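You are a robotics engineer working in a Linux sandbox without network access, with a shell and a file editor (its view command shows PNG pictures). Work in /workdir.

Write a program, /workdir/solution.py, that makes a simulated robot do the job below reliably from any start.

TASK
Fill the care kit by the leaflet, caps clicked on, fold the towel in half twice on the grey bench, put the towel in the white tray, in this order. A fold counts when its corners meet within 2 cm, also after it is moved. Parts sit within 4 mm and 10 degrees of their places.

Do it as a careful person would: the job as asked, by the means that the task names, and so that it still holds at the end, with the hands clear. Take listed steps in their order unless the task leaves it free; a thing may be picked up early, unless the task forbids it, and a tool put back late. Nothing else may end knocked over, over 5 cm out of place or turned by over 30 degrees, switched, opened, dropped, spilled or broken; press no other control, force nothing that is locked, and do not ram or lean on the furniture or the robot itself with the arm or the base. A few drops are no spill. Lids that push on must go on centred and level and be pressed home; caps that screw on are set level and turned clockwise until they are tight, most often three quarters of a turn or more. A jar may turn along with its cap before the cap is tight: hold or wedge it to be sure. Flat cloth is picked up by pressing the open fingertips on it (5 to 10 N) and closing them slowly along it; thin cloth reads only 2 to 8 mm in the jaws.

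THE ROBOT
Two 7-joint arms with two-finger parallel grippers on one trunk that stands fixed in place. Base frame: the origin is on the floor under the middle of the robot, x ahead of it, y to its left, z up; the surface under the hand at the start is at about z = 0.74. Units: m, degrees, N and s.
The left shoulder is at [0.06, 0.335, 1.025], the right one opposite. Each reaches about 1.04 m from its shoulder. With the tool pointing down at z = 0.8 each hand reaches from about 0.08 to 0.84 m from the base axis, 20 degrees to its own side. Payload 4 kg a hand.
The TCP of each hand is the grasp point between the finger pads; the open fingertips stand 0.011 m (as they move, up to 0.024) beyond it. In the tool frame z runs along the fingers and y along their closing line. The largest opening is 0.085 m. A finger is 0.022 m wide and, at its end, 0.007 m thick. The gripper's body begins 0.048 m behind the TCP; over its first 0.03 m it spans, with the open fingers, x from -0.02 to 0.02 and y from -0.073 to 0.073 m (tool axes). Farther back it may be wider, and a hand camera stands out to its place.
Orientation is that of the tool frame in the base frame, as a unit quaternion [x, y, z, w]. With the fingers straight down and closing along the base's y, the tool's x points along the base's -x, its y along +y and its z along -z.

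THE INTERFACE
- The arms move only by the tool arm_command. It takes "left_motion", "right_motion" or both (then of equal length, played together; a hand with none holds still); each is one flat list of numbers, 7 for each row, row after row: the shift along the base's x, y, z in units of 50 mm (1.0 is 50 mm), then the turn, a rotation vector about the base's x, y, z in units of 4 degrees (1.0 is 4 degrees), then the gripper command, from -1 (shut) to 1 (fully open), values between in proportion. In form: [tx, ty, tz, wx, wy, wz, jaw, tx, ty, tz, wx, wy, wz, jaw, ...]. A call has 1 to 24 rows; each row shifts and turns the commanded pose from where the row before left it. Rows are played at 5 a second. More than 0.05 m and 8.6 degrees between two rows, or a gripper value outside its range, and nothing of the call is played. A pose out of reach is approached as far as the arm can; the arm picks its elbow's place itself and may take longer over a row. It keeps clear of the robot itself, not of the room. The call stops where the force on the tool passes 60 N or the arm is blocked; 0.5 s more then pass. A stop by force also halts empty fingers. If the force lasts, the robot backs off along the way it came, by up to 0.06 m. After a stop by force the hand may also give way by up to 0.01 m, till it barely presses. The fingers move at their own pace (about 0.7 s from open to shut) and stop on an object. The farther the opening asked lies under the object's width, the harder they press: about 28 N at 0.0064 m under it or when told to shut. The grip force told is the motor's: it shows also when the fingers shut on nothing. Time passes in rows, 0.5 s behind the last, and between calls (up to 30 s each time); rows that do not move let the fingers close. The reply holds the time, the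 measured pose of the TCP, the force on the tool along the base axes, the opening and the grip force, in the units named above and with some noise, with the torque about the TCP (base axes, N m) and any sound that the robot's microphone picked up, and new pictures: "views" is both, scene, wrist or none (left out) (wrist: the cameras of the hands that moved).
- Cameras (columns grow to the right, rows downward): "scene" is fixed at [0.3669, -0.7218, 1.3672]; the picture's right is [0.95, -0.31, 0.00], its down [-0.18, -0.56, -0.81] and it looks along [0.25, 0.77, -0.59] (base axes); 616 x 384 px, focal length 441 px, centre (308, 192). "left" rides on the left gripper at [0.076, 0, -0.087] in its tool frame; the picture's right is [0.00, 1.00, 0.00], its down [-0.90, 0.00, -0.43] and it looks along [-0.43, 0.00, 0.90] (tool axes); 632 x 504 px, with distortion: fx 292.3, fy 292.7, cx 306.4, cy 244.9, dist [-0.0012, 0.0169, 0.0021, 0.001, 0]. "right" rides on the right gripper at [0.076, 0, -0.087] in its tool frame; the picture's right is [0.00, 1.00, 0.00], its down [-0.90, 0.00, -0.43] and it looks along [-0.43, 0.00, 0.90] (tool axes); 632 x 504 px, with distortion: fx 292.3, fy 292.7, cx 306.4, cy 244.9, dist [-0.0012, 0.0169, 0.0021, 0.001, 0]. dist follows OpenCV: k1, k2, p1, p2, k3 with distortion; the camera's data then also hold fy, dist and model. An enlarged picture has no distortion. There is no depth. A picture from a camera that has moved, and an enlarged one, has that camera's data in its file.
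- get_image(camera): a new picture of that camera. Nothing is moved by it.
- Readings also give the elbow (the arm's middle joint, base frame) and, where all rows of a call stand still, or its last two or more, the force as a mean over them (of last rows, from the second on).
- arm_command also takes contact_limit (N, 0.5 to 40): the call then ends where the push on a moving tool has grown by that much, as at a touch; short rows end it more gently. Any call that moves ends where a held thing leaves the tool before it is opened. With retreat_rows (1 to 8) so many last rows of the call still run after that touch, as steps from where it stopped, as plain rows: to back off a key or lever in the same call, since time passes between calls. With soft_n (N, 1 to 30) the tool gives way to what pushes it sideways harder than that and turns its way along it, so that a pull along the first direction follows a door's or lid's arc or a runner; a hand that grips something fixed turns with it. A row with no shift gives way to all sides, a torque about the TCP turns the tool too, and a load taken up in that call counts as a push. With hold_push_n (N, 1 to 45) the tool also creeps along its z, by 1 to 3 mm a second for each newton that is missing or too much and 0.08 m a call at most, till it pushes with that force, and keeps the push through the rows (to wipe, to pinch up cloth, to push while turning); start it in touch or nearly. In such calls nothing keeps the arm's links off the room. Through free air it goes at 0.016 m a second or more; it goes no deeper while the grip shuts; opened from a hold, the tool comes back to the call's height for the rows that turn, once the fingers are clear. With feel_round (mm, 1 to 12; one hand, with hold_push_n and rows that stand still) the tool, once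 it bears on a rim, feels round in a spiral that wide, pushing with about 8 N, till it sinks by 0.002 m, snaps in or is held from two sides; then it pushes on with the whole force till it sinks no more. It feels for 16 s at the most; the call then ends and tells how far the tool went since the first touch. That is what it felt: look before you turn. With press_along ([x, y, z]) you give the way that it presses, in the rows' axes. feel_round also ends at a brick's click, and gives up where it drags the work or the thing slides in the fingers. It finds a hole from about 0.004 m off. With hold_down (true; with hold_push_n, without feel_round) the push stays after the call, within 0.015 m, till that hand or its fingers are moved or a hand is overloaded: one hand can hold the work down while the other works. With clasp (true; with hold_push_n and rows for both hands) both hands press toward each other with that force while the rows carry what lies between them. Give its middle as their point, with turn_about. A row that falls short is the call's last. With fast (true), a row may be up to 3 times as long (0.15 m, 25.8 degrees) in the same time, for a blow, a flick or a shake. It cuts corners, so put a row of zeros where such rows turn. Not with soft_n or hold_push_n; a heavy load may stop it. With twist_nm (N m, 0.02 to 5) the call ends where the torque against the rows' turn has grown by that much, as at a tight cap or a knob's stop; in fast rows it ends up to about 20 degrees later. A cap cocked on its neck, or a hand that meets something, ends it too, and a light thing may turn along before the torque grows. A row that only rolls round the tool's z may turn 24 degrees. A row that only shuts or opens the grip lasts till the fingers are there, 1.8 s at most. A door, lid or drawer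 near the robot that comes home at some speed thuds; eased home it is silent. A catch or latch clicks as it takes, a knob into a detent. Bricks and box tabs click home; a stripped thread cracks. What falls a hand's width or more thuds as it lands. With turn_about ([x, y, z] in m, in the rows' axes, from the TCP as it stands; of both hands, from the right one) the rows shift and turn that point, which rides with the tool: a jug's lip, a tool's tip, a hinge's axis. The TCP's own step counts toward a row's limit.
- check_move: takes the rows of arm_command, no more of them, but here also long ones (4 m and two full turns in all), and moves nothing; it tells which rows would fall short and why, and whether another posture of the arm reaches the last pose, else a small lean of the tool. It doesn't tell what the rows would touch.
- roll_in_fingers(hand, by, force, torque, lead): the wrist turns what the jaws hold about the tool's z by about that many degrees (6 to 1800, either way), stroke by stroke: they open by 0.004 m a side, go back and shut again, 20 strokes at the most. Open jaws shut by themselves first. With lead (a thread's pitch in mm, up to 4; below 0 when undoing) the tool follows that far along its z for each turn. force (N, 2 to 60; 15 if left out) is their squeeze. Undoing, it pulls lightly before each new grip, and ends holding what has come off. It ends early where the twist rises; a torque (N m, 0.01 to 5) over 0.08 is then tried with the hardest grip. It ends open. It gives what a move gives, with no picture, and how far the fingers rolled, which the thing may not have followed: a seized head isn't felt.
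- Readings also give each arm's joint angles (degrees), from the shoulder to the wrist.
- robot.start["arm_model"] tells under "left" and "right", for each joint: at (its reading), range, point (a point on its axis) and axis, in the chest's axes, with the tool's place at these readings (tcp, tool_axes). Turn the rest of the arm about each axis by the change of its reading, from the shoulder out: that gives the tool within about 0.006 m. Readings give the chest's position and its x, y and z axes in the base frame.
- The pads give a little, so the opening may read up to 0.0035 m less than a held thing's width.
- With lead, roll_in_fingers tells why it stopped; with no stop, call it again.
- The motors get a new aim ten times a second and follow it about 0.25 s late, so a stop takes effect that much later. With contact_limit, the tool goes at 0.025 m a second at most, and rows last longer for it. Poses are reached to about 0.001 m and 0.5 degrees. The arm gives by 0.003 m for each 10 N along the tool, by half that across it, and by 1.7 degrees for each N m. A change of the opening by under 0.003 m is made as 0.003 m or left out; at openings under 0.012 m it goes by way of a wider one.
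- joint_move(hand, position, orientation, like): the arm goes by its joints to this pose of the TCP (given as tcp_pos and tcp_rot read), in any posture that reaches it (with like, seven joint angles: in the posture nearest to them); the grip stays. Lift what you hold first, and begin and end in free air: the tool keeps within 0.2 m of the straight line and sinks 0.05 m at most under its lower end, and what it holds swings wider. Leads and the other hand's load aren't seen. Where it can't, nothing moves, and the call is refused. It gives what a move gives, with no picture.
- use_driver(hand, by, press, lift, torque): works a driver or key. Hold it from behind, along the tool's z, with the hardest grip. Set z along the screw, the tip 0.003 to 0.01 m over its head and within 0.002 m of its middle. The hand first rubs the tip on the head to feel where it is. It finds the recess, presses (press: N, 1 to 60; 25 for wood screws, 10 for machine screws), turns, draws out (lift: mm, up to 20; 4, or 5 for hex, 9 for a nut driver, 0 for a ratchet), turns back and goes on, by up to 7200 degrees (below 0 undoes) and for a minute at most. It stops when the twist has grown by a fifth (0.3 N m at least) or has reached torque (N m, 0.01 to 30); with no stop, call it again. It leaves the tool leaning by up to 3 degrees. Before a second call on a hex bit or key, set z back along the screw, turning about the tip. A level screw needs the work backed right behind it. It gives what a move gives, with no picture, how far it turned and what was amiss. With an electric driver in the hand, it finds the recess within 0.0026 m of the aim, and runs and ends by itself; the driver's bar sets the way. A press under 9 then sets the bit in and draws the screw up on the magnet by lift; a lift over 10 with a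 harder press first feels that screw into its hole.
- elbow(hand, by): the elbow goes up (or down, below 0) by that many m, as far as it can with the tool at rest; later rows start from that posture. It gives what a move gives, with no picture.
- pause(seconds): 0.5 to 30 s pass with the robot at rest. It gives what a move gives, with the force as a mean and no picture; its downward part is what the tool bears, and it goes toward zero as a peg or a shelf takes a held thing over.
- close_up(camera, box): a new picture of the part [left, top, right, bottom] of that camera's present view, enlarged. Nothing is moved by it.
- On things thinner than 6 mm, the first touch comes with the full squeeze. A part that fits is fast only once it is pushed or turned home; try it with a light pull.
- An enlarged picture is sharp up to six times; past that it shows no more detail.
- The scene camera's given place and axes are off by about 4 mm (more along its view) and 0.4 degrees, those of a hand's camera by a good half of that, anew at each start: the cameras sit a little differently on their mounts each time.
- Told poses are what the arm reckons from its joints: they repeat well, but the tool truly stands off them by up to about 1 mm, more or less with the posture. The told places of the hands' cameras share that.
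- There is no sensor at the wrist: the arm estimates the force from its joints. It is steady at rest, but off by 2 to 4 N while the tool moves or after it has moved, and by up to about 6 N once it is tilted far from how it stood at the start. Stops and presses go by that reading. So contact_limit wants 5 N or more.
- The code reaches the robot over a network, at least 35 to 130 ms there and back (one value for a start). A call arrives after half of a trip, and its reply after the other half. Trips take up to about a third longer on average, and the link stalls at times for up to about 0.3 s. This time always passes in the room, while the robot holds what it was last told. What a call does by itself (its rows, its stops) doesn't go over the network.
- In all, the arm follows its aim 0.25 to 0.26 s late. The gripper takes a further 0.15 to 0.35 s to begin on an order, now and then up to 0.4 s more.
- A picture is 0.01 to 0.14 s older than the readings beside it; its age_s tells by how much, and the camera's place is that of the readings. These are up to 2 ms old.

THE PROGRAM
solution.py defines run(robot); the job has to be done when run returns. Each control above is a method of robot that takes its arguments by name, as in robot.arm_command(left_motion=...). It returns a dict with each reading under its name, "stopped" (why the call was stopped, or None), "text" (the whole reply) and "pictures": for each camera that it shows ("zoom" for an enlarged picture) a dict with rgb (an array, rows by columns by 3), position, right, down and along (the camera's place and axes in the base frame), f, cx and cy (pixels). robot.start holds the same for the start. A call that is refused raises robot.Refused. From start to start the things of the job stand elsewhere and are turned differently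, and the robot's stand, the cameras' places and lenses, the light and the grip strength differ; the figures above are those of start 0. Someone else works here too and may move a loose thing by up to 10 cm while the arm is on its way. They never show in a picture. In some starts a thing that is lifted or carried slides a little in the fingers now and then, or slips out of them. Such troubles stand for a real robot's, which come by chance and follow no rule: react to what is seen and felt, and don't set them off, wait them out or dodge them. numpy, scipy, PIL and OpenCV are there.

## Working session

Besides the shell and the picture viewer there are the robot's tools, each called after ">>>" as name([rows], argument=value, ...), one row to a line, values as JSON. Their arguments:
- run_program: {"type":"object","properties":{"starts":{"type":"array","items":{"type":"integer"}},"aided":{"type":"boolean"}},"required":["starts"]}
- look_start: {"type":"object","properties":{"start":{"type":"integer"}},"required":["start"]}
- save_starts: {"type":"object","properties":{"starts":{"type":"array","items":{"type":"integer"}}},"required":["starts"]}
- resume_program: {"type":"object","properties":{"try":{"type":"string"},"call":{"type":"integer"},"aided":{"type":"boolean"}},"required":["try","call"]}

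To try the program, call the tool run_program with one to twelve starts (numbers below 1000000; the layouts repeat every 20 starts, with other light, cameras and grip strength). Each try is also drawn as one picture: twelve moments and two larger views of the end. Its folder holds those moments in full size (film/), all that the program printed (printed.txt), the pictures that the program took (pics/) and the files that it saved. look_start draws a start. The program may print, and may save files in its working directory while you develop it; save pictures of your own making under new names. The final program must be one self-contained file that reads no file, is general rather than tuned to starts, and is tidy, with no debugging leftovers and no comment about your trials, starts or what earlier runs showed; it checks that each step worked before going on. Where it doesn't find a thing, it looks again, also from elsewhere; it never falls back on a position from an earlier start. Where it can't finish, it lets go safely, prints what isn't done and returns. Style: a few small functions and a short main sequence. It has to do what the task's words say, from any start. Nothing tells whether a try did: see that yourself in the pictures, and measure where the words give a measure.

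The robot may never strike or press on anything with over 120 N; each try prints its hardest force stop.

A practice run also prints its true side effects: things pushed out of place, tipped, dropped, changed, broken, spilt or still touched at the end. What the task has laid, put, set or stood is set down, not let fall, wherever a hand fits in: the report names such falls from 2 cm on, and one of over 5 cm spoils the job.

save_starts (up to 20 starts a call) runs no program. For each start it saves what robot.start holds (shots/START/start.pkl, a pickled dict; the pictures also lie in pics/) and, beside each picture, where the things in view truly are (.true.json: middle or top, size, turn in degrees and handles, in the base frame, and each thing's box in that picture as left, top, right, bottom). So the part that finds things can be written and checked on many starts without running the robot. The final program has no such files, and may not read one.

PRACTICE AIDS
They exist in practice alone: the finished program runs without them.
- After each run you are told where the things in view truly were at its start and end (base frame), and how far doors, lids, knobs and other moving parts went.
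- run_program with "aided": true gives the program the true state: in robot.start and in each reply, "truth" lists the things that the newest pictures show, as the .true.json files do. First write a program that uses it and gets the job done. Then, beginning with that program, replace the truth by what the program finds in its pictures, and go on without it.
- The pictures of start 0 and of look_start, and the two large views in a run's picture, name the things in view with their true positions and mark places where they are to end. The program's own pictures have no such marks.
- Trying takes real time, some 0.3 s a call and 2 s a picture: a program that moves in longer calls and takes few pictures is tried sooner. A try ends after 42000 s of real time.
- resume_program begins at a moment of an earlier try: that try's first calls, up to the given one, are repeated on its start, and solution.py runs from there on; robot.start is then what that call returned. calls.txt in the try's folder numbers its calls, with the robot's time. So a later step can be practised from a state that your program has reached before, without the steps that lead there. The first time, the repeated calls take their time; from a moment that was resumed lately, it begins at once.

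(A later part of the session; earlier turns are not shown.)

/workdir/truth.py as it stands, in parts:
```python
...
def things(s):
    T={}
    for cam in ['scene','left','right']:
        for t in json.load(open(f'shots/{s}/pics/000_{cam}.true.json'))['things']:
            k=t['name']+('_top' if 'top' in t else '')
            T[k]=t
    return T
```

```bash
cd /workdir && ls && cat src/a_base.py
```

```text
__pycache__
build.sh
dev.py
kin.py
lib0.py
mont.py
pics
runs
shots
sol.py
solution.py
src
start0
truth.py
viz
vz.py
"""Fill the care kit, fold the towel twice and lay it in the tray."""
import cv2
import numpy as np
from scipy import ndimage
from scipy.optimize import least_squares
from scipy.spatial.transform import Rotation

HANDS = ("left", "right")
SIDE = {"left": 1.0, "right": -1.0}
SHOULDER = {"left": np.array([0.06, 0.335, 1.025]), "right": np.array([0.06, -0.335, 1.025])}
WRIST_TO_TCP = 0.31
ARM_REACH = 0.715
OPEN = 0.085
CAMERA_IN_TOOL = np.array([0.076, 0.0, -0.087])
CAMERA_PITCH = 25.5
UP = np.array([0.0, 0.0, 1.0])
FINGERS_DOWN = Rotation.from_quat([0.0, 1.0, 0.0, 0.0])


class Failed(Exception):
    """A step of the job cannot be finished."""


# ---------------------------------------------------------------- geometry

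def unit(v):
    return np.asarray(v, float) / max(np.linalg.norm(v), 1e-9)


def heading(degrees):
    return np.array([np.cos(np.radians(degrees)), np.sin(np.radians(degrees))])


def bearing(v):
    return float(np.degrees(np.arctan2(v[1], v[0])))


def wrap(degrees):
    return (degrees + 180.0) % 360.0 - 180.0


def across(v):
    return np.array([-v[1], v[0]])


def at_height(xy, z):
    xy = np.asarray(xy, float)[..., :2]
    return np.concatenate([xy, np.broadcast_to(z, xy.shape[:-1])[..., None]], axis=-1)


# ---------------------------------------------------------------- motion
# A pose is [x, y, z, yaw, lean x, lean y, opening]. The yaw is not wrapped, so that it also
# says which way round the wrist turns; at 180 the camera is on the far side of the hand.
# The lean is the horizontal direction, in degrees, that the fingers point to.

def pose(position, yaw, lean=(0.0, 0.0), opening=OPEN):
    return np.array([*position, yaw, *lean, opening], float)


def changed(p, shift=(0.0, 0.0, 0.0), z=None, opening=None):
    p = p.copy()
    p[:3] += shift
    p[2] = p[2] if z is None else z
    p[6] = p[6] if opening is None else opening
    return p


def rotation(p):
    lean = Rotation.from_rotvec([p[5], -p[4], 0.0], degrees=True)
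    return lean * Rotation.from_euler("z", p[3], degrees=True) * FINGERS_DOWN


def finger_length(opening):
    """How far the fingertips stand beyond the TCP; the linkage pushes them out as it shuts."""
    return np.sqrt(0.0575 ** 2 - (opening / 2 - 0.0055) ** 2) - 0.033


def easy_yaw(hand, xy):
    """The yaw at which the last joint is in the middle of its range."""
    return 180.0 + bearing(np.asarray(xy)[:2] - SHOULDER[hand][:2])


def stretch(hand, p):
    """Distance from the shoulder to the wrist."""
    return np.linalg.norm(p[:3] - WRIST_TO_TCP * rotation(p).apply(UP) - SHOULDER[hand])


def within_reach(hand, p, toward=None):
    """The pose, with the fingers leant away from the shoulder as far as the reach needs."""
    p = p.copy()
    toward = unit(p[:2] - SHOULDER[hand][:2]) if toward is None else toward
    while stretch(hand, p) > ARM_REACH and np.linalg.norm(p[4:6]) < 45:
        p[4:6] += toward
    return p


class Arms:
    """Keeps the commanded pose of both hands and turns poses into rows."""

    def __init__(self, robot):
        self.robot = robot
        self.reply = robot.start
        self.pose = {}
        for hand in HANDS:
            yaw = easy_yaw(hand, self.position(hand)) - SIDE[hand] * self.reply[hand + "_joint angles"][6]
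            self.pose[hand] = pose(self.position(hand), yaw, opening=min(self.width(hand), OPEN))
            self.sync(hand)

    def position(self, hand):
        return np.array(self.reply[hand + "_tcp_pos"])

    def force(self, hand):
        return np.array(self.reply[hand + "_force"])

    def width(self, hand):
        return self.reply[hand + "_gripper_width"]

    def sync(self, hand):
        """Take the measured pose as the commanded one."""
        old = self.pose[hand]
        turn = Rotation.from_quat(self.reply[hand + "_tcp_rot"])
        along = turn.apply(UP)
        lean = unit(along[:2]) * np.degrees(np.arccos(min(-along[2], 1.0)))
        rest = rotation(pose(UP, 0.0, lean)).inv() * turn
        yaw = -bearing(rest.apply([1.0, 0.0, 0.0]))
        self.pose[hand] = pose(self.position(hand), old[3] + wrap(yaw - old[3]), lean, old[6])

    def play(self, paths, **options):
        """Play one pose a row for each hand in paths. Returns why it stopped early, if it did."""
        count = len(next(iter(paths.values())))
        for first in range(0, count, 24):
            motions = {}
            for hand, path in paths.items():
                rows, last = [], self.pose[hand]
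                for p in path[first:first + 24]:
                    turn = (rotation(p) * rotation(last).inv()).as_rotvec(degrees=True)
                    rows += [*(p[:3] - last[:3]) / 0.05, *turn / 4, np.clip(2 * p[6] / OPEN - 1, -1, 1)]
                    last = p
                motions[hand + "_motion"] = [float(v) for v in rows]
            self.reply = self.robot.arm_command(**motions, **options)
            for hand, path in paths.items():
                self.pose[hand] = path[min(first + 24, count) - 1].copy()
            why = self.reply["stopped"] or ("fell short" if any(self.astray(hand) for hand in paths) else None)
            if why:
                for hand in paths:
                    self.sync(hand)
                return why
        return None

    def astray(self, hand):
        turn = Rotation.from_quat(self.reply[hand + "_tcp_rot"]) * rotation(self.pose[hand]).inv()
        return np.linalg.norm(self.position(hand) - self.pose[hand][:3]) > 0.012 or turn.magnitude() > np.radians(6)

    def move(self, *goals, step=0.04, rest=0, **options):
        """Go straight through the goals, each a dict of poses by hand, then stand for rest rows."""
        paths = {hand: [self.pose[hand]] for hand in goals[0]}
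        for goal in goals:
            spans = [np.abs(goal[hand] - path[-1]) for hand, path in paths.items()]
            count = max(max(np.linalg.norm(s[:3]) / step, (s[3] + np.linalg.norm(s[4:6])) / 8.4) for s in spans)
            for hand, path in paths.items():
                path += list(np.linspace(path[-1], goal[hand], max(int(np.ceil(count - 1e-6)), 1) + 1)[1:])
        return self.play({hand: path[1:] + path[-1:] * rest for hand, path in paths.items()}, **options)

    def go(self, hand, *poses, **options):
        return self.move(*[{hand: p} for p in poses], **options)

    def picture(self, hand, box=None):
        if box is None:
            return self.robot.get_image(camera=hand)["pictures"][hand]
        return self.robot.close_up(camera=hand, box=[int(v) for v in box])["pictures"]["zoom"]


# ---------------------------------------------------------------- pictures

def project(picture, points):
    """Pixels of points in the base frame."""
    d = np.asarray(points, float) - picture["position"]
    depth = np.maximum(d @ picture["along"], 1e-3)
    x, y = d @ picture["right"] / depth, d @ picture["down"] / depth
    if "dist" in picture:
        k1, k2, p1, p2, k3 = picture["dist"]
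        r2 = np.minimum(x * x + y * y, 4.0)
        gain = 1 + r2 * (k1 + r2 * (k2 + r2 * k3))
        x, y = (x * gain + 2 * p1 * x * y + p2 * (r2 + 2 * x * x),
                y * gain + p1 * (r2 + 2 * y * y) + 2 * p2 * x * y)
    return np.stack([picture["cx"] + picture["f"] * x, picture["cy"] + picture.get("fy", picture["f"]) * y], axis=-1)


def sample(image, pixels, outside=0.0):
    """Values of an image at pixels (rows by columns by 2) that count from the picture's corner."""
    pixels = (pixels - 0.5).astype(np.float32)
    return cv2.remap(image, pixels[..., 0], pixels[..., 1], cv2.INTER_LINEAR,
                     borderMode=cv2.BORDER_CONSTANT, borderValue=[outside] * 4)


class Plan:
    """A square grid on a level plane; the first index runs along x, the second along y."""

    def __init__(self, centre, half, cell, z):
        self.cell, self.z = cell, z
        self.size = 2 * int(round(half / cell)) + 1
        self.origin = np.asarray(centre, float)[:2] - cell * (self.size // 2)
        self.points = at_height(self.place(np.moveaxis(np.indices((self.size, self.size)), 0, -1)), z)

    def place(self, index):
        return self.origin + self.cell * np.asarray(index)

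    def index(self, xy):
        return (np.asarray(xy)[..., :2] - self.origin) / self.cell

    def draw(self, picture, image, outside=0.0):
        return sample(image, project(picture, self.points), outside)


def bench_colour(picture):
    """The colour of the commonest plain, nearly grey surface in a picture."""
    rgb = cv2.GaussianBlur(picture["rgb"].astype(np.float32), (0, 0), 2)[::4, ::4].reshape(-1, 3) + 4
    tint = np.log(rgb[:, [0, 2]] / rgb[:, [1]])
    grey = (np.abs(tint).max(axis=1) < 0.28) & (rgb[:, 1] > 0.5 * np.percentile(rgb[:, 1], 90))
    if grey.sum() < 50:
        return np.full(3, 160.0)
    votes, *edges = np.histogram2d(*tint[grey].T, bins=56, range=[[-0.28, 0.28]] * 2)
    peak = np.unravel_index(ndimage.gaussian_filter(votes, 1.0).argmax(), votes.shape)
    mode = np.array([edge[k] + 0.005 for edge, k in zip(edges, peak)])
    return np.median(rgb[grey & (np.abs(tint - mode).max(axis=1) < 0.04)], axis=0)


def balanced(picture, white=None, blur=0.8):
    """The picture's colours relative to the bench's."""
    rgb = cv2.GaussianBlur(picture["rgb"].astype(np.float32), (0, 0), blur) + 4
    return (rgb / (bench_colour(picture) if white is None else white)).astype(np.float32)


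def view_pose(hand, target, distance, yaw, lean=0.0, off_axis=0.0, opening=OPEN):
    """A pose whose camera has the target off_axis degrees above the middle of its picture.
    The fingers lean toward the camera's side by lean degrees."""
    p = pose(UP, yaw, -lean * heading(yaw), opening)
    angle = np.radians(CAMERA_PITCH - off_axis)
    p[:3] = target - rotation(p).apply(CAMERA_IN_TOOL + distance * np.array([-np.sin(angle), 0.0, np.cos(angle)]))
    return p
```

```bash
cd /workdir && cat src/c_towel.py && cat dev.py && cat solution.py
```

```text
# ---------------------------------------------------------------- the towel

TOWEL_SIDE = 0.30
BITE = 0.036
INSET = 0.017


def towel_mask(picture):
    """The orange patches of a picture with their paler sheen, but without the wooden floor."""
    rgb = balanced(picture)
    warm = np.log(rgb[..., 0] / rgb[..., 2])
    core = cv2.erode((warm > 0.85).astype(np.uint8), np.ones((3, 3))) > 0
    mask = core.copy()
    for level in (0.7, 0.55, 0.42, 0.3):
        labels, count = ndimage.label(warm > level)
        sizes = np.bincount(labels.ravel())
        share = np.bincount(labels[mask], minlength=count + 1) / np.maximum(sizes, 1)
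        share[0] = 0.0
        mask |= share[labels] > (0.2 if level > 0.6 else 0.65)
    return mask.astype(np.float32)


def outline(plan, mask):
    """The outline of the largest patch, counter-clockwise, one point a millimetre, and its area."""
    contours, _ = cv2.findContours((mask > 0.5).astype(np.uint8), cv2.RETR_EXTERNAL, cv2.CHAIN_APPROX_NONE)
    if not contours:
        return None, 0.0
    points = plan.place(max(contours, key=cv2.contourArea)[:, 0, ::-1])
    area = 0.5 * np.sum(points[:, 0] * np.roll(points[:, 1], -1) - points[:, 1] * np.roll(points[:, 0], -1))
    points = ndimage.gaussian_filter1d(points[::1 if area > 0 else -1], 1.5, axis=0, mode="wrap")
    points = np.vstack([points, points[:1]])
    run = np.r_[0, np.cumsum(np.linalg.norm(np.diff(points, axis=0), axis=1))]
    even = np.arange(0, max(run[-1], 0.002), 0.001)
    return np.stack([np.interp(even, run, points[:, k]) for k in (0, 1)], axis=1), abs(area)


def line_through(points):
    """A point and the direction of the best line, and the points' scatter about it."""
    middle = points.mean(axis=0)
    direction = np.linalg.svd(points - middle, full_matrices=False)[2][0]
    direction *= np.sign(direction @ (points[-1] - points[0])) or 1.0
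    return middle, direction, np.std((points - middle) @ across(direction))


def crossing(p, u, q, v):
    return p + u * ((q - p) @ across(v)) / (u @ across(v))


class Tip:
    """A convex bend of the outline, with how much it looks like a corner of the towel."""

    def __init__(self, points, index):
        self.index = index
        before = line_through(points.take(range(index - 45, index - 5), axis=0, mode="wrap"))
        after = line_through(points.take(range(index + 6, index + 46), axis=0, mode="wrap"))
        self.angle = 180.0 - wrap(bearing(after[1]) - bearing(before[1]))
        self.inward = unit(across(before[1]) + across(after[1]))
        self.place = points[index]
        self.quality = 0.0
        if 50 < self.angle < 135:
            apex = crossing(*before[:2], *after[:2])
            gap = np.linalg.norm(apex - points[index])
            self.quality = np.exp(-0.5 * (((self.angle - 90) / 14) ** 2 + (max(gap - 0.003, 0) / 0.004) ** 2
                                          + (max(before[2], after[2]) / 0.0015) ** 2))
            if gap < 0.006:
                self.place = apex


def tips(points):
    ahead, behind = np.roll(points, -16, axis=0) - points, points - np.roll(points, 16, axis=0)
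    turn = np.degrees(np.arctan2(behind[:, 0] * ahead[:, 1] - behind[:, 1] * ahead[:, 0], (ahead * behind).sum(axis=1)))
    peaks = (turn == ndimage.maximum_filter1d(turn, 31, mode="wrap")) & (turn > 28)
    return [Tip(points, int(i)) for i in np.flatnonzero(peaks)]


def pair_worth(points, a, b):
    """How likely it is that the outline from tip a on to tip b is one whole edge of the towel."""
    run = (b.index - a.index) % len(points) / 1000
    span = np.linalg.norm(b.place - a.place)
    if not 0.10 < span < TOWEL_SIDE + 0.025:
        return 0.0
    straight = np.exp(-max(run / span - 1.04, 0) * 3) * np.exp(-max(run - TOWEL_SIDE - 0.03, 0) / 0.05)
    return (0.3 + a.quality + b.quality + a.quality * b.quality) * (0.1 + straight) * span / TOWEL_SIDE


def flat_corners(points, area):
    """The four corners if the outline is that of the open towel, else None."""
    best = sorted(sorted(tips(points), key=lambda t: -t.quality)[:4], key=lambda t: t.index)
    if len(best) < 4 or min(t.quality for t in best) < 0.15 or area < 0.93 * TOWEL_SIDE ** 2:
        return None
    corners = np.array([t.place for t in best])
    sides = np.linalg.norm(corners - np.roll(corners, 1, axis=0), axis=1)
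    diagonals = np.linalg.norm(corners[:2] - corners[2:], axis=1) / np.sqrt(2)
    return corners if np.abs(np.r_[sides, diagonals] - TOWEL_SIDE).max() < 0.014 else None


class Towel:
    def __init__(self, arms, bench_z, spot):
        self.arms, self.z, self.spot = arms, bench_z, np.asarray(spot, float)

    def look(self, centre):
        """Outline and area of the towel, seen from above with the left hand's camera."""
        arms = self.arms
        yaw = min((90, 180, 270), key=lambda y: abs(y - arms.pose["left"][3]))
        goal = view_pose("left", at_height(centre, self.z), 0.45, yaw, 9, 16.5)
        aside = pose([min(centre[0], 0.5), min(centre[1] - 0.38, -0.25), self.z + 0.28], 225)
        arms.move({"left": goal, "right": aside}, step=0.05, views="wrist")
        picture = arms.reply["pictures"]["left"]
        plan = Plan(centre, 0.35, 0.001, self.z + 0.002)
        return outline(plan, plan.draw(picture, towel_mask(picture)))

    def touch_pose(self, xy, yaw, lean, opening, up=0.0):
        """The pose with the lowest edge of the fingertips up above the bench at xy."""
        p = pose(at_height(xy, self.z + up), yaw, lean, opening)
        p[:3] -= finger_length(opening) * rotation(p).apply(UP)
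        p[2] += 0.008 * np.sin(np.radians(np.linalg.norm(lean)))
        return p

    def pair_poses(self, points, yaw, lean, opening, up=0.0, flat=True):
        """Poses of both hands at two points, leant apart by lean degrees or as the reach needs."""
        axis = unit(points["left"] - points["right"])
        poses = {}
        for hand in HANDS:
            apart = -SIDE[hand] * axis
            p = self.touch_pose(points[hand], yaw, lean * apart, opening, up)
            away = unit(points[hand] - SHOULDER[hand][:2])
            p = within_reach(hand, p, axis * np.sign(axis @ away) if flat else away)
            poses[hand] = self.touch_pose(points[hand], yaw, p[4:6], opening, up)
        return poses

    def pinch(self, poses, layers=1):
        """Press the open fingertips on the cloth and close them along it."""
        arms = self.arms
        arms.move({h: changed(p, 0.07 * UP) for h, p in poses.items()}, step=0.05, rest=2)
        free = {h: arms.force(h)[2] for h in poses}
        poses = {h: changed(p, (0.001 * layers - 0.0025) * UP) for h, p in poses.items()}
        arms.move({h: changed(p, 0.012 * UP) for h, p in poses.items()}, poses, step=0.02, rest=2)
        self.note("down")
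        for h, p in poses.items():
            p[2] += np.clip((arms.force(h)[2] - free[h] - 8) * 0.0003, -0.003, 0.006)
        rise = {h: finger_length(0.0) - finger_length(p[6]) for h, p in poses.items()}
        paths = {h: [changed(p, rise[h] * UP * min(1, (4 - k) / 3), opening=p[6] * k / 4) for k in self.steps] for h, p in poses.items()}
        if self.wiggle:
            for path in paths.values():
                for p in path[::2]:
                    p[3] += 1.0
        arms.play(paths)
        self.note("shut")

    def note(self, tag):
        pass

    def take_pair(self, a, b):
        """Pinch two points, one with each hand. Returns the yaw that has the hands side by side."""
        angle = (bearing(b - a) + 20) % 180 - 20
        points = dict(zip(HANDS, sorted((a, b), key=lambda p: -p @ heading(angle))))
        turned = 180.0 if angle <= 115 else 0.0
        lean = np.clip((0.22 - np.linalg.norm(b - a)) * 160, 0, 18)
        poses = self.pair_poses(points, angle + turned, lean, BITE)
        high = {h: changed(p, 0.18 * UP + 0.03 * SIDE[h] * at_height(heading(angle), 0.0)) for h, p in poses.items()}
        self.arms.move({h: within_reach(h, p) for h, p in high.items()}, step=0.05)
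        self.pinch(poses)
        return 90.0 + turned

    def tip_places(self):
        poses = self.arms.pose
        return {h: (p[:3] + finger_length(0.0) * rotation(p).apply(UP))[:2] for h, p in poses.items()}

    def side_by_side(self, x, up, span, yaw):
        points = {h: np.array([x, self.spot[1] + SIDE[h] * span / 2]) for h in HANDS}
        return self.pair_poses(points, yaw, np.clip((0.22 - span) * 160, 0, 18), 0.0, up, flat=False)

    def glide(self, *goals, speed=0.025):
        """Move through the goals with a gentle start and stop, so that the towel does not swing."""
        hands = list(goals[0])
        nodes = np.array([[self.arms.pose[h] for h in hands]] + [[goal[h] for h in hands] for goal in goals])
        spans = np.abs(np.diff(nodes, axis=0))
        cost = np.maximum(np.linalg.norm(spans[..., :3], axis=-1) / speed,
                          (spans[..., 3] + np.linalg.norm(spans[..., 4:6], axis=-1)) / 8).max(axis=1)
        run = np.r_[0, np.cumsum(cost + 1e-6)]
        pace = np.convolve(np.ones(int(np.ceil(run[-1]))), np.ones(4) / 4)
        reached = np.cumsum(pace) / pace.sum() * run[-1]
        return self.arms.play({h: [np.array([np.interp(r, run, column) for column in nodes[:, k].T]) for r in reached]
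                               for k, h in enumerate(hands)})

    def lift_taut(self, a, b):
        arms = self.arms
        yaw = self.take_pair(a, b)
        span = np.linalg.norm(b - a) - 0.01
        near = self.spot[0] - 0.17
        self.glide({h: changed(p, 0.05 * UP) for h, p in arms.pose.items()}, self.side_by_side(near, 0.32, span, yaw), speed=0.04)
        self.note("lifted")
        if min(arms.width(h) for h in HANDS) < 0.001:
            self.glide(self.side_by_side(near + 0.3, 0.02, span, yaw))
            self.let_go(HANDS, [0.015, 0.0])
            return None, yaw
        arms.move(self.side_by_side(near, 0.32, 0.36, yaw), step=0.005, contact_limit=5)
        self.note("taut")
        ends = self.tip_places()
        span = np.linalg.norm(ends["left"] - ends["right"]) - 0.004
        print("span", round(span, 3))
        return span, yaw

    def seen_corner(self, hand, near, inward):
        """The corner of the towel on the bench near a point, as that hand's camera sees it."""
        picture = self.arms.picture(hand)
        plan = Plan(near, 0.16, 0.001, self.z + 0.004)
        points, _ = outline(plan, plan.draw(picture, towel_mask(picture)))
        found = [t for t in tips(points) if t.inward @ inward > 0.7 and np.linalg.norm(t.place - near) < 0.1]
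        print("   corner", hand, [(t.place.round(3).tolist(), round(t.angle), round(float(t.quality), 2)) for t in found])
        return min(found, key=lambda t: t.place @ inward, default=None)

    def spread_pass(self, a, b, fold):
        """Lift the towel by two points, pull it taut between them and lay it out away from the robot."""
        arms = self.arms
        span, yaw = self.lift_taut(a, b)
        if span is None:
            return False
        near = self.spot[0] - 0.17
        hang = TOWEL_SIDE - INSET - BITE / 2
        if not fold:
            self.glide(self.side_by_side(near + 0.30, 0.06, span, yaw), self.side_by_side(near + 0.32, 0.012, span, yaw))
            self.note("laid")
            self.let_go(HANDS, [0.015, 0.0])
            return False
        self.glide(self.side_by_side(near, hang + 0.015, span, yaw), self.side_by_side(near + 0.12, hang - 0.045, span, yaw),
                   self.side_by_side(near + 0.27, hang - 0.16, span, yaw))
        self.note("half")
        inward = {h: unit([1, -SIDE[h]]) for h in HANDS}
        ends = {h: self.seen_corner(h, np.array([near + 0.08, self.spot[1] + SIDE[h] * TOWEL_SIDE / 2]), inward[h]).place for h in HANDS}
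        for back, up in ((0.045, 0.06), (0.0, 0.012)):
            along = unit(ends["left"] - ends["right"])
            middle = (ends["left"] + ends["right"]) / 2 - across(along) * (INSET + BITE / 2 + back)
            points = {h: middle + SIDE[h] * along * span / 2 for h in HANDS}
            self.glide(self.pair_poses(points, yaw + bearing(along) - 90, 0, 0.0, up, flat=False), speed=0.02)
            self.note("back")
            if back:
                ends = {h: self.seen_corner(h, ends[h], inward[h]).place for h in HANDS}
        self.let_go(HANDS, 0.015 * across(along))
        self.note("folded")
        return True

    def let_go(self, hands, onward):
        arms = self.arms
        arms.move({h: changed(arms.pose[h], at_height(onward, 0.003), opening=0.045) for h in hands}, rest=2)
        arms.move({h: changed(arms.pose[h], at_height(onward, 0.03)) for h in hands},
                  {h: changed(arms.pose[h], at_height(onward, 0.1)) for h in hands}, step=0.025)

    def spread(self, centre):
        for _ in range(5):
            points, area = self.look(centre)
            self.note(f"look area {area:.4f}")
            found = tips(points)
            print([(t.place.round(3).tolist(), round(t.angle), round(float(t.quality), 2)) for t in found])
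            a, b = max(((a, b) for a in found for b in found if a is not b), key=lambda ab: pair_worth(points, *ab))
            body_ahead = -20 < bearing(a.place - b.place) < 160
            fold = body_ahead and min(a.quality, b.quality) > 0.2 and np.linalg.norm(a.place - b.place) > TOWEL_SIDE - 0.03
            print("pair", a.place.round(3), b.place.round(3), round(pair_worth(points, a, b), 2), body_ahead, fold)
            if self.spread_pass(a.place + 1.414 * INSET * a.inward, b.place + 1.414 * INSET * b.inward, fold):
                return True
            centre = self.spot
        return None
import time, json, glob, os, sys, numpy as np, cv2
T0=time.time()
LOG=open('log.txt','a') if 'runs/' in os.getcwd() else sys.stdout
def log(*a):
    print(*a,file=LOG,flush=True)
def truth(r,name,key='centre'):
    for x in r.get('truth') or []:
        if x['name']==name and key in x: return x
def note(self,tag):
    r=self.arms.reply; t=truth(r,'towel')
    log(f"{tag:10s} t{r['t']:.1f} real{time.time()-T0:.0f} stop={str(r['stopped'])[:40]}",*[f"|{h[0]} {np.round(r[h+'_tcp_pos'],3).tolist()} F{r[h+'_force']} w{r[h+'_gripper_width']*1000:.1f}" for h in('left','right')])
    if t: log('     ',(np.array(t['own_corners'])*1000-[0,0,740]).round().astype(int).tolist(),t['lies_open'],t['top_z'])
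def loadpic(f):
    d=json.load(open(f[:-4]+'.json')); d={k:(np.array(v) if isinstance(v,list) else v) for k,v in d.items()}
    d['rgb']=cv2.imread(f)[:,:,::-1].copy(); return d
def start_no():
    return int(os.getcwd().split('start')[-1])
BENCH={0:(.748,-.236),1:(.648,-.286),2:(.698,-.336),3:(.748,-.386),4:(.698,-.286),5:(.598,-.336),6:(.748,-.186),7:(.798,-.386),8:(.598,-.336),9:(.748,-.236),10:(.598,-.386),11:(.598,-.386),12:(.598,-.336),13:(.698,-.336),14:(.698,-.286),15:(.648,-.336),16:(.748,-.336),17:(.748,-.236),18:(.648,-.186),19:(.648,-.286)}
def install(sol):
    sol.print=log
    if hasattr(sol,'Towel'): sol.Towel.note=note
    play=sol.Arms.play
    def p(self,paths,**o):
        why=play(self,paths,**o)
        if why and 'as was asked' not in why:
            log('!!',why,{h:np.round(v[-1],3).tolist() for h,v in paths.items()}); log('!!',[l for l in self.reply['text'].split('\n') if not any(k in l for k in('chest','torque','elbow:','grip','tcp_rot'))])
        return why
    sol.Arms.play=p
import sys; sys.path.insert(0,'/workdir')
import sol, dev
from sol import *
dev.install(sol)
def run(robot):
    arms=Arms(robot); s=dev.start_no()
    bx,by=dev.BENCH[s%20]
    tw=Towel(arms,0.74,[bx-0.396+0.215,by+0.42])
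    tw.steps,tw.wiggle={1:((3,2,1,0,0),True),4:((2,0),False),8:((0,),False),15:((3,2,1,0,0),True),18:((2,0),False),2:((3,2,1,0,0),True)}[s%20]
    if not tw.spread(dev.truth(robot.start,'towel')['centre'][:2]): return
    pts,area=tw.look(tw.spot); tw.note('after1')
    dev.log([(t.place.round(3).tolist(), round(t.angle), round(float(t.quality), 2)) for t in tips(pts)])
```

```bash
cd /workdir && ls runs runs/010* && cat shots/0/*scene*.true.json 2>/dev/null | head -c 5000; ls shots/0 shots/0/pics
```

```text
runs:
002_start15
003_start15
004_start15
005_start15
006_start15
006_start4
006_start9
007_start15
008_start4
009_start1
009_start15
009_start18
009_start2
009_start4
009_start8
010_start1
010_start15
010_start18
010_start2
010_start4
010_start8

runs/010_start1:
calls.txt
film
film.png
log.txt
pics
printed.txt
solution.py

runs/010_start15:
calls.txt
film
film.png
log.txt
pics
printed.txt
solution.py

runs/010_start18:
calls.txt
film
film.png
log.txt
pics
printed.txt
solution.py

runs/010_start2:
calls.txt
film
film.png
log.txt
pics
printed.txt
solution.py

runs/010_start4:
calls.txt
film
film.png
log.txt
pics
printed.txt
solution.py

runs/010_start8:
calls.txt
film
film.png
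log.txt
pics
printed.txt
solution.py
shots/0:
pics
start.pkl

shots/0/pics:
000_left.json
000_left.png
000_left.true.json
000_right.json
000_right.png
000_right.true.json
000_scene.json
000_scene.png
000_scene.true.json
```

View /workdir/start0/pics/000_scene.png

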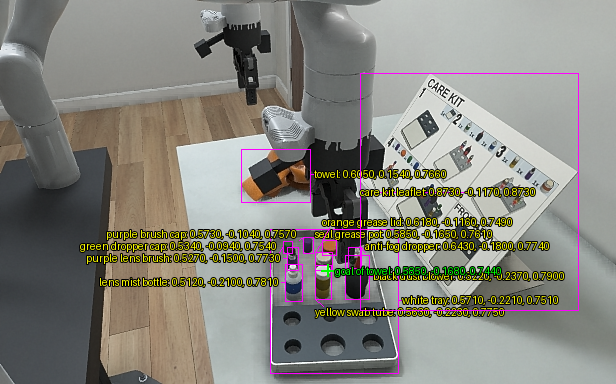

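View /workdir/start0/pics/000_right.png

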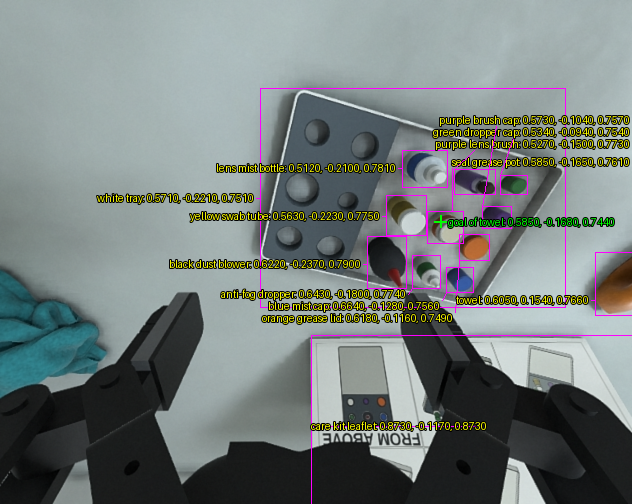

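```bash
cd /workdir && cat truth.py && python3 -c "
import json
d=json.load(open('shots/0/pics/000_right.true.json'))
for x in (d if isinstance(d,list) else d.get('things',d)): print(x)
"; cat shots/0/pics/000_right.json; ls runs/002_start15/pics runs/003_start15/pics | head -60
```

```text
import json, pickle, numpy as np
def things(s):
    T={}
    for cam in ['scene','left','right']:
        for t in json.load(open(f'shots/{s}/pics/000_{cam}.true.json'))['things']:
            k=t['name']+('_top' if 'top' in t else '')
            T[k]=t
    return T
{'name': 'white tray', 'centre': [0.571, -0.221, 0.751], 'size': [0.2, 0.31, 0.022], 'yaw': 165.0, 'tilt': 0, 'foot_top_z': [0.74, 0.762], 'box': [260, 88, 565, 307]}
{'name': 'lens mist bottle', 'centre': [0.512, -0.21, 0.781], 'size': [0.03, 0.03, 0.074], 'yaw': 165.0, 'tilt': 0, 'foot_top_z': [0.744, 0.818], 'box': [402, 150, 447, 187]}
{'name': 'black dust blower', 'centre': [0.622, -0.237, 0.79], 'size': [0.042, 0.042, 0.092], 'yaw': 165.0, 'tilt': 0, 'foot_top_z': [0.744, 0.836], 'box': [367, 236, 406, 288]}
{'name': 'anti-fog dropper', 'centre': [0.643, -0.18, 0.774], 'size': [0.023, 0.023, 0.06], 'yaw': 165.0, 'tilt': 0, 'foot_top_z': [0.744, 0.804], 'box': [412, 255, 440, 288]}
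{'name': 'seal grease pot', 'centre': [0.585, -0.165, 0.761], 'size': [0.032, 0.032, 0.034], 'yaw': 165.0, 'tilt': 0, 'foot_top_z': [0.744, 0.778], 'box': [427, 211, 463, 243]}
{'name': 'purple lens brush', 'centre': [0.527, -0.15, 0.773], 'size': [0.02, 0.02, 0.058], 'yaw': 165.0, 'tilt': 0, 'foot_top_z': [0.744, 0.802], 'box': [454, 169, 495, 194]}
{'name': 'yellow swab tube', 'centre': [0.563, -0.223, 0.775], 'size': [0.026, 0.026, 0.062], 'yaw': 165.0, 'tilt': 0, 'foot_top_z': [0.744, 0.806], 'box': [386, 195, 426, 235]}
{'name': 'blue mist cap', 'centre': [0.664, -0.128, 0.756], 'size': [0.024, 0.024, 0.024], 'yaw': 165.0, 'tilt': 0, 'foot_top_z': [0.744, 0.768], 'box': [446, 267, 473, 292]}
{'name': 'green dropper cap', 'centre': [0.534, -0.094, 0.754], 'size': [0.018, 0.018, 0.02], 'yaw': 165.0, 'tilt': 0, 'foot_top_z': [0.744, 0.764], 'box': [500, 175, 527, 194]}
{'name': 'orange grease lid', 'centre': [0.618, -0.116, 0.749], 'size': [0.033, 0.033, 0.011], 'yaw': 165.0, 'tilt': 0, 'foot_top_z': [0.744, 0.755], 'box': [459, 234, 489, 260]}
{'name': 'purple brush cap', 'centre': [0.573, -0.104, 0.757], 'size': [0.02, 0.02, 0.026], 'yaw': 165.0, 'tilt': 0, 'foot_top_z': [0.744, 0.77], 'box': [482, 206, 511, 228]}
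{'name': 'towel', 'centre': [0.605, 0.154, 0.766], 'corners': [[0.508, 0.09, 0.741], [0.703, 0.076, 0.751], [0.689, 0.229, 0.753], [0.571, 0.236, 0.742]], 'top_z': 0.833, 'own_corners': [[0.695, 0.095, 0.742], [0.683, 0.203, 0.741], [0.529, 0.182, 0.741], [0.552, 0.093, 0.741]], 'lies_open': 0.29, 'box': [595, 252, 639, 315]}
{'name': 'grey bench', 'top': [0.748, -0.236, 0.74], 'size': [1.285, 0.792], 'yaw': 90.0}
{'name': 'white tray', 'top': [0.585, -0.168, 0.744], 'size': [0.192, 0.192], 'yaw': 165.0}
{'name': 'care kit leaflet', 'centre': [0.873, -0.117, 0.873], 'size': [0.42, 0.193, 0.265], 'yaw': -89.0, 'tilt': 0, 'foot_top_z': [0.74, 1.005], 'box': [311, 335, 653, 522]}
{"position": [0.4537, -0.3385, 1.0917], "right": [-0.0022, 1.0, -0.0001], "down": [0.9019, 0.002, 0.4318], "along": [0.4318, 0.0008, -0.9019], "f": 292.3, "cx": 306.4, "cy": 244.9, "fy": 292.7, "dist": [-0.0012, 0.0169, 0.0021, 0.001, 0], "model": "radial", "age_s": 0.085}runs/002_start15/pics:
000_left.json
000_left.png
000_right.json
000_right.png
000_scene.json
000_scene.png

runs/003_start15/pics:
000_left.json
000_left.png
000_right.json
000_right.png
000_scene.json
000_scene.png
001_zoom.json
001_zoom.png
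002_right.json
002_right.png
002_scene.json
002_scene.png
003_zoom.json
003_zoom.png
004_zoom.json
004_zoom.png
005_zoom.json
005_zoom.png
006_zoom.json
006_zoom.png
007_zoom.json
007_zoom.png
```

```bash
cd /workdir && python3 -c "
from truth import *
import numpy as np
for s in range(20):
    T=things(s)
    t=T.get('white tray')
    if not t: print(s,'no tray'); continue
    c=np.array(t['centre']); y=t.get('yaw',t.get('turn'))
    print(s,c,{k:v for k,v in t.items() if k not in('name','centre','box','size')})
" | cut -c1-200; cat kin.py; cat mont.py
```

```text
0 [ 0.571 -0.221  0.751] {'yaw': 165.0, 'tilt': 0, 'foot_top_z': [0.74, 0.762]}
1 [ 0.536 -0.372  0.751] {'yaw': 1.0, 'tilt': 0, 'foot_top_z': [0.74, 0.762]}
2 [ 0.555 -0.325  0.751] {'yaw': 172.0, 'tilt': 0, 'foot_top_z': [0.74, 0.762]}
3 [ 0.532 -0.418  0.751] {'yaw': -14.0, 'tilt': 0, 'foot_top_z': [0.74, 0.762]}
4 [ 0.471 -0.333  0.751] {'yaw': -21.0, 'tilt': 0, 'foot_top_z': [0.74, 0.762]}
5 [ 0.418 -0.404  0.751] {'yaw': 83.0, 'tilt': 0, 'foot_top_z': [0.74, 0.762]}
6 [ 0.565 -0.218  0.751] {'yaw': -14.0, 'tilt': 0, 'foot_top_z': [0.74, 0.762]}
7 [ 0.628 -0.425  0.751] {'yaw': 75.0, 'tilt': 0, 'foot_top_z': [0.74, 0.762]}
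8 [ 0.346 -0.428  0.751] {'yaw': -10.0, 'tilt': 0, 'foot_top_z': [0.74, 0.762]}
9 [ 0.533 -0.183  0.751] {'yaw': -176.0, 'tilt': 0, 'foot_top_z': [0.74, 0.762]}
10 [ 0.36  -0.478  0.751] {'yaw': 17.0, 'tilt': 0, 'foot_top_z': [0.74, 0.762]}
11 [ 0.417 -0.382  0.751] {'yaw': 165.0, 'tilt': 0, 'foot_top_z': [0.74, 0.762]}
12 [ 0.419 -0.351  0.751] {'yaw': -99.0, 'tilt': 0, 'foot_top_z': [0.74, 0.762]}
13 [ 0.503 -0.4    0.751] {'yaw': -90.0, 'tilt': 0, 'foot_top_z': [0.74, 0.762]}
14 [ 0.515 -0.288  0.751] {'yaw': 178.0, 'tilt': 0, 'foot_top_z': [0.74, 0.762]}
15 [ 0.511 -0.341  0.751] {'yaw': -175.0, 'tilt': 0, 'foot_top_z': [0.74, 0.762]}
16 [ 0.538 -0.286  0.751] {'yaw': -148.0, 'tilt': 0, 'foot_top_z': [0.74, 0.762]}
17 [ 0.55  -0.323  0.751] {'yaw': 31.0, 'tilt': 0, 'foot_top_z': [0.74, 0.762]}
18 [ 0.531 -0.253  0.751] {'yaw': -8.0, 'tilt': 0, 'foot_top_z': [0.74, 0.762]}
19 [ 0.488 -0.366  0.751] {'yaw': -21.0, 'tilt': 0, 'foot_top_z': [0.74, 0.762]}
import numpy as np, pickle
from scipy.spatial.transform import Rotation as Rot
class Arm:
    def __init__(s,start,h):
        m=start['arm_model'][h]; C=np.array(start['chest axes']).T; c=np.array(start['chest position'])
        s.at=np.radians(m['at']); s.lim=np.radians(m['range'])
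        s.pt=np.array(m['point'])@C.T+c; s.ax=np.array(m['axis'])@C.T; s.ax/=np.linalg.norm(s.ax,axis=1)[:,None]
        s.tcp=C@np.array(m['tcp'])+c; s.R=Rot.from_matrix(C@np.array(m['tool_axes']).T).as_matrix()
    def fk(s,q):
        R=np.eye(3); t=np.zeros(3); P=[];A=[]
        Rs=Rot.from_rotvec(s.ax*(q-s.at)[:,None]).as_matrix()
        for i in range(7):
            P.append(R@s.pt[i]+t); A.append(R@s.ax[i])
            t=t+R@(s.pt[i]-Rs[i]@s.pt[i]); R=R@Rs[i]
        return R@s.tcp+t,R@s.R,np.array(P),np.array(A)
    def ik(s,p,rot,q0,it=60):
        q=np.array(q0,float)
        for _ in range(it):
            x,R,P,A=s.fk(q)
            e=np.r_[p-x,0.3*Rot.from_matrix(rot.as_matrix()@R.T).as_rotvec()]
            if np.linalg.norm(e)<1e-4: break
            J=np.r_[np.cross(A,x-P).T,0.3*A.T]
            dq=J.T@np.linalg.solve(J@J.T+1e-3*np.eye(6),e)
            q=np.clip(q+dq*min(1,0.3/np.abs(dq).max()),s.lim[:,0],s.lim[:,1])
        return q,np.linalg.norm(e)
import cv2, numpy as np, sys
def mont(ims, cols, scale=1.0, labels=None):
    ims=[cv2.resize(i,None,fx=scale,fy=scale,interpolation=cv2.INTER_AREA if scale<1 else cv2.INTER_CUBIC) for i in ims]
    h=max(i.shape[0] for i in ims); w=max(i.shape[1] for i in ims)
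    rows=(len(ims)+cols-1)//cols
    out=np.zeros((rows*h,cols*w,3),np.uint8)
    for k,i in enumerate(ims):
        if i.ndim==2: i=cv2.cvtColor(i,cv2.COLOR_GRAY2BGR)
        r,c=divmod(k,cols)
        out[r*h:r*h+i.shape[0],c*w:c*w+i.shape[1]]=i
        if labels: cv2.putText(out,str(labels[k]),(c*w+4,r*h+16),0,0.55,(0,0,255),2)
    return out
if __name__=='__main__':
    out=sys.argv[1]; cols=int(sys.argv[2]); sc=float(sys.argv[3]); fs=sys.argv[4:]
    cv2.imwrite(out,mont([cv2.imread(f) for f in fs],cols,sc,[f.split('/')[-1][:-4] for f in fs]))
```

```bash
cd /workdir && python3 mont.py viz/a.png 3 0.8 runs/003_start15/pics/00[2]_right.png runs/003_start15/pics/00[3-7]_zoom.png
```

```text
(no output)
```

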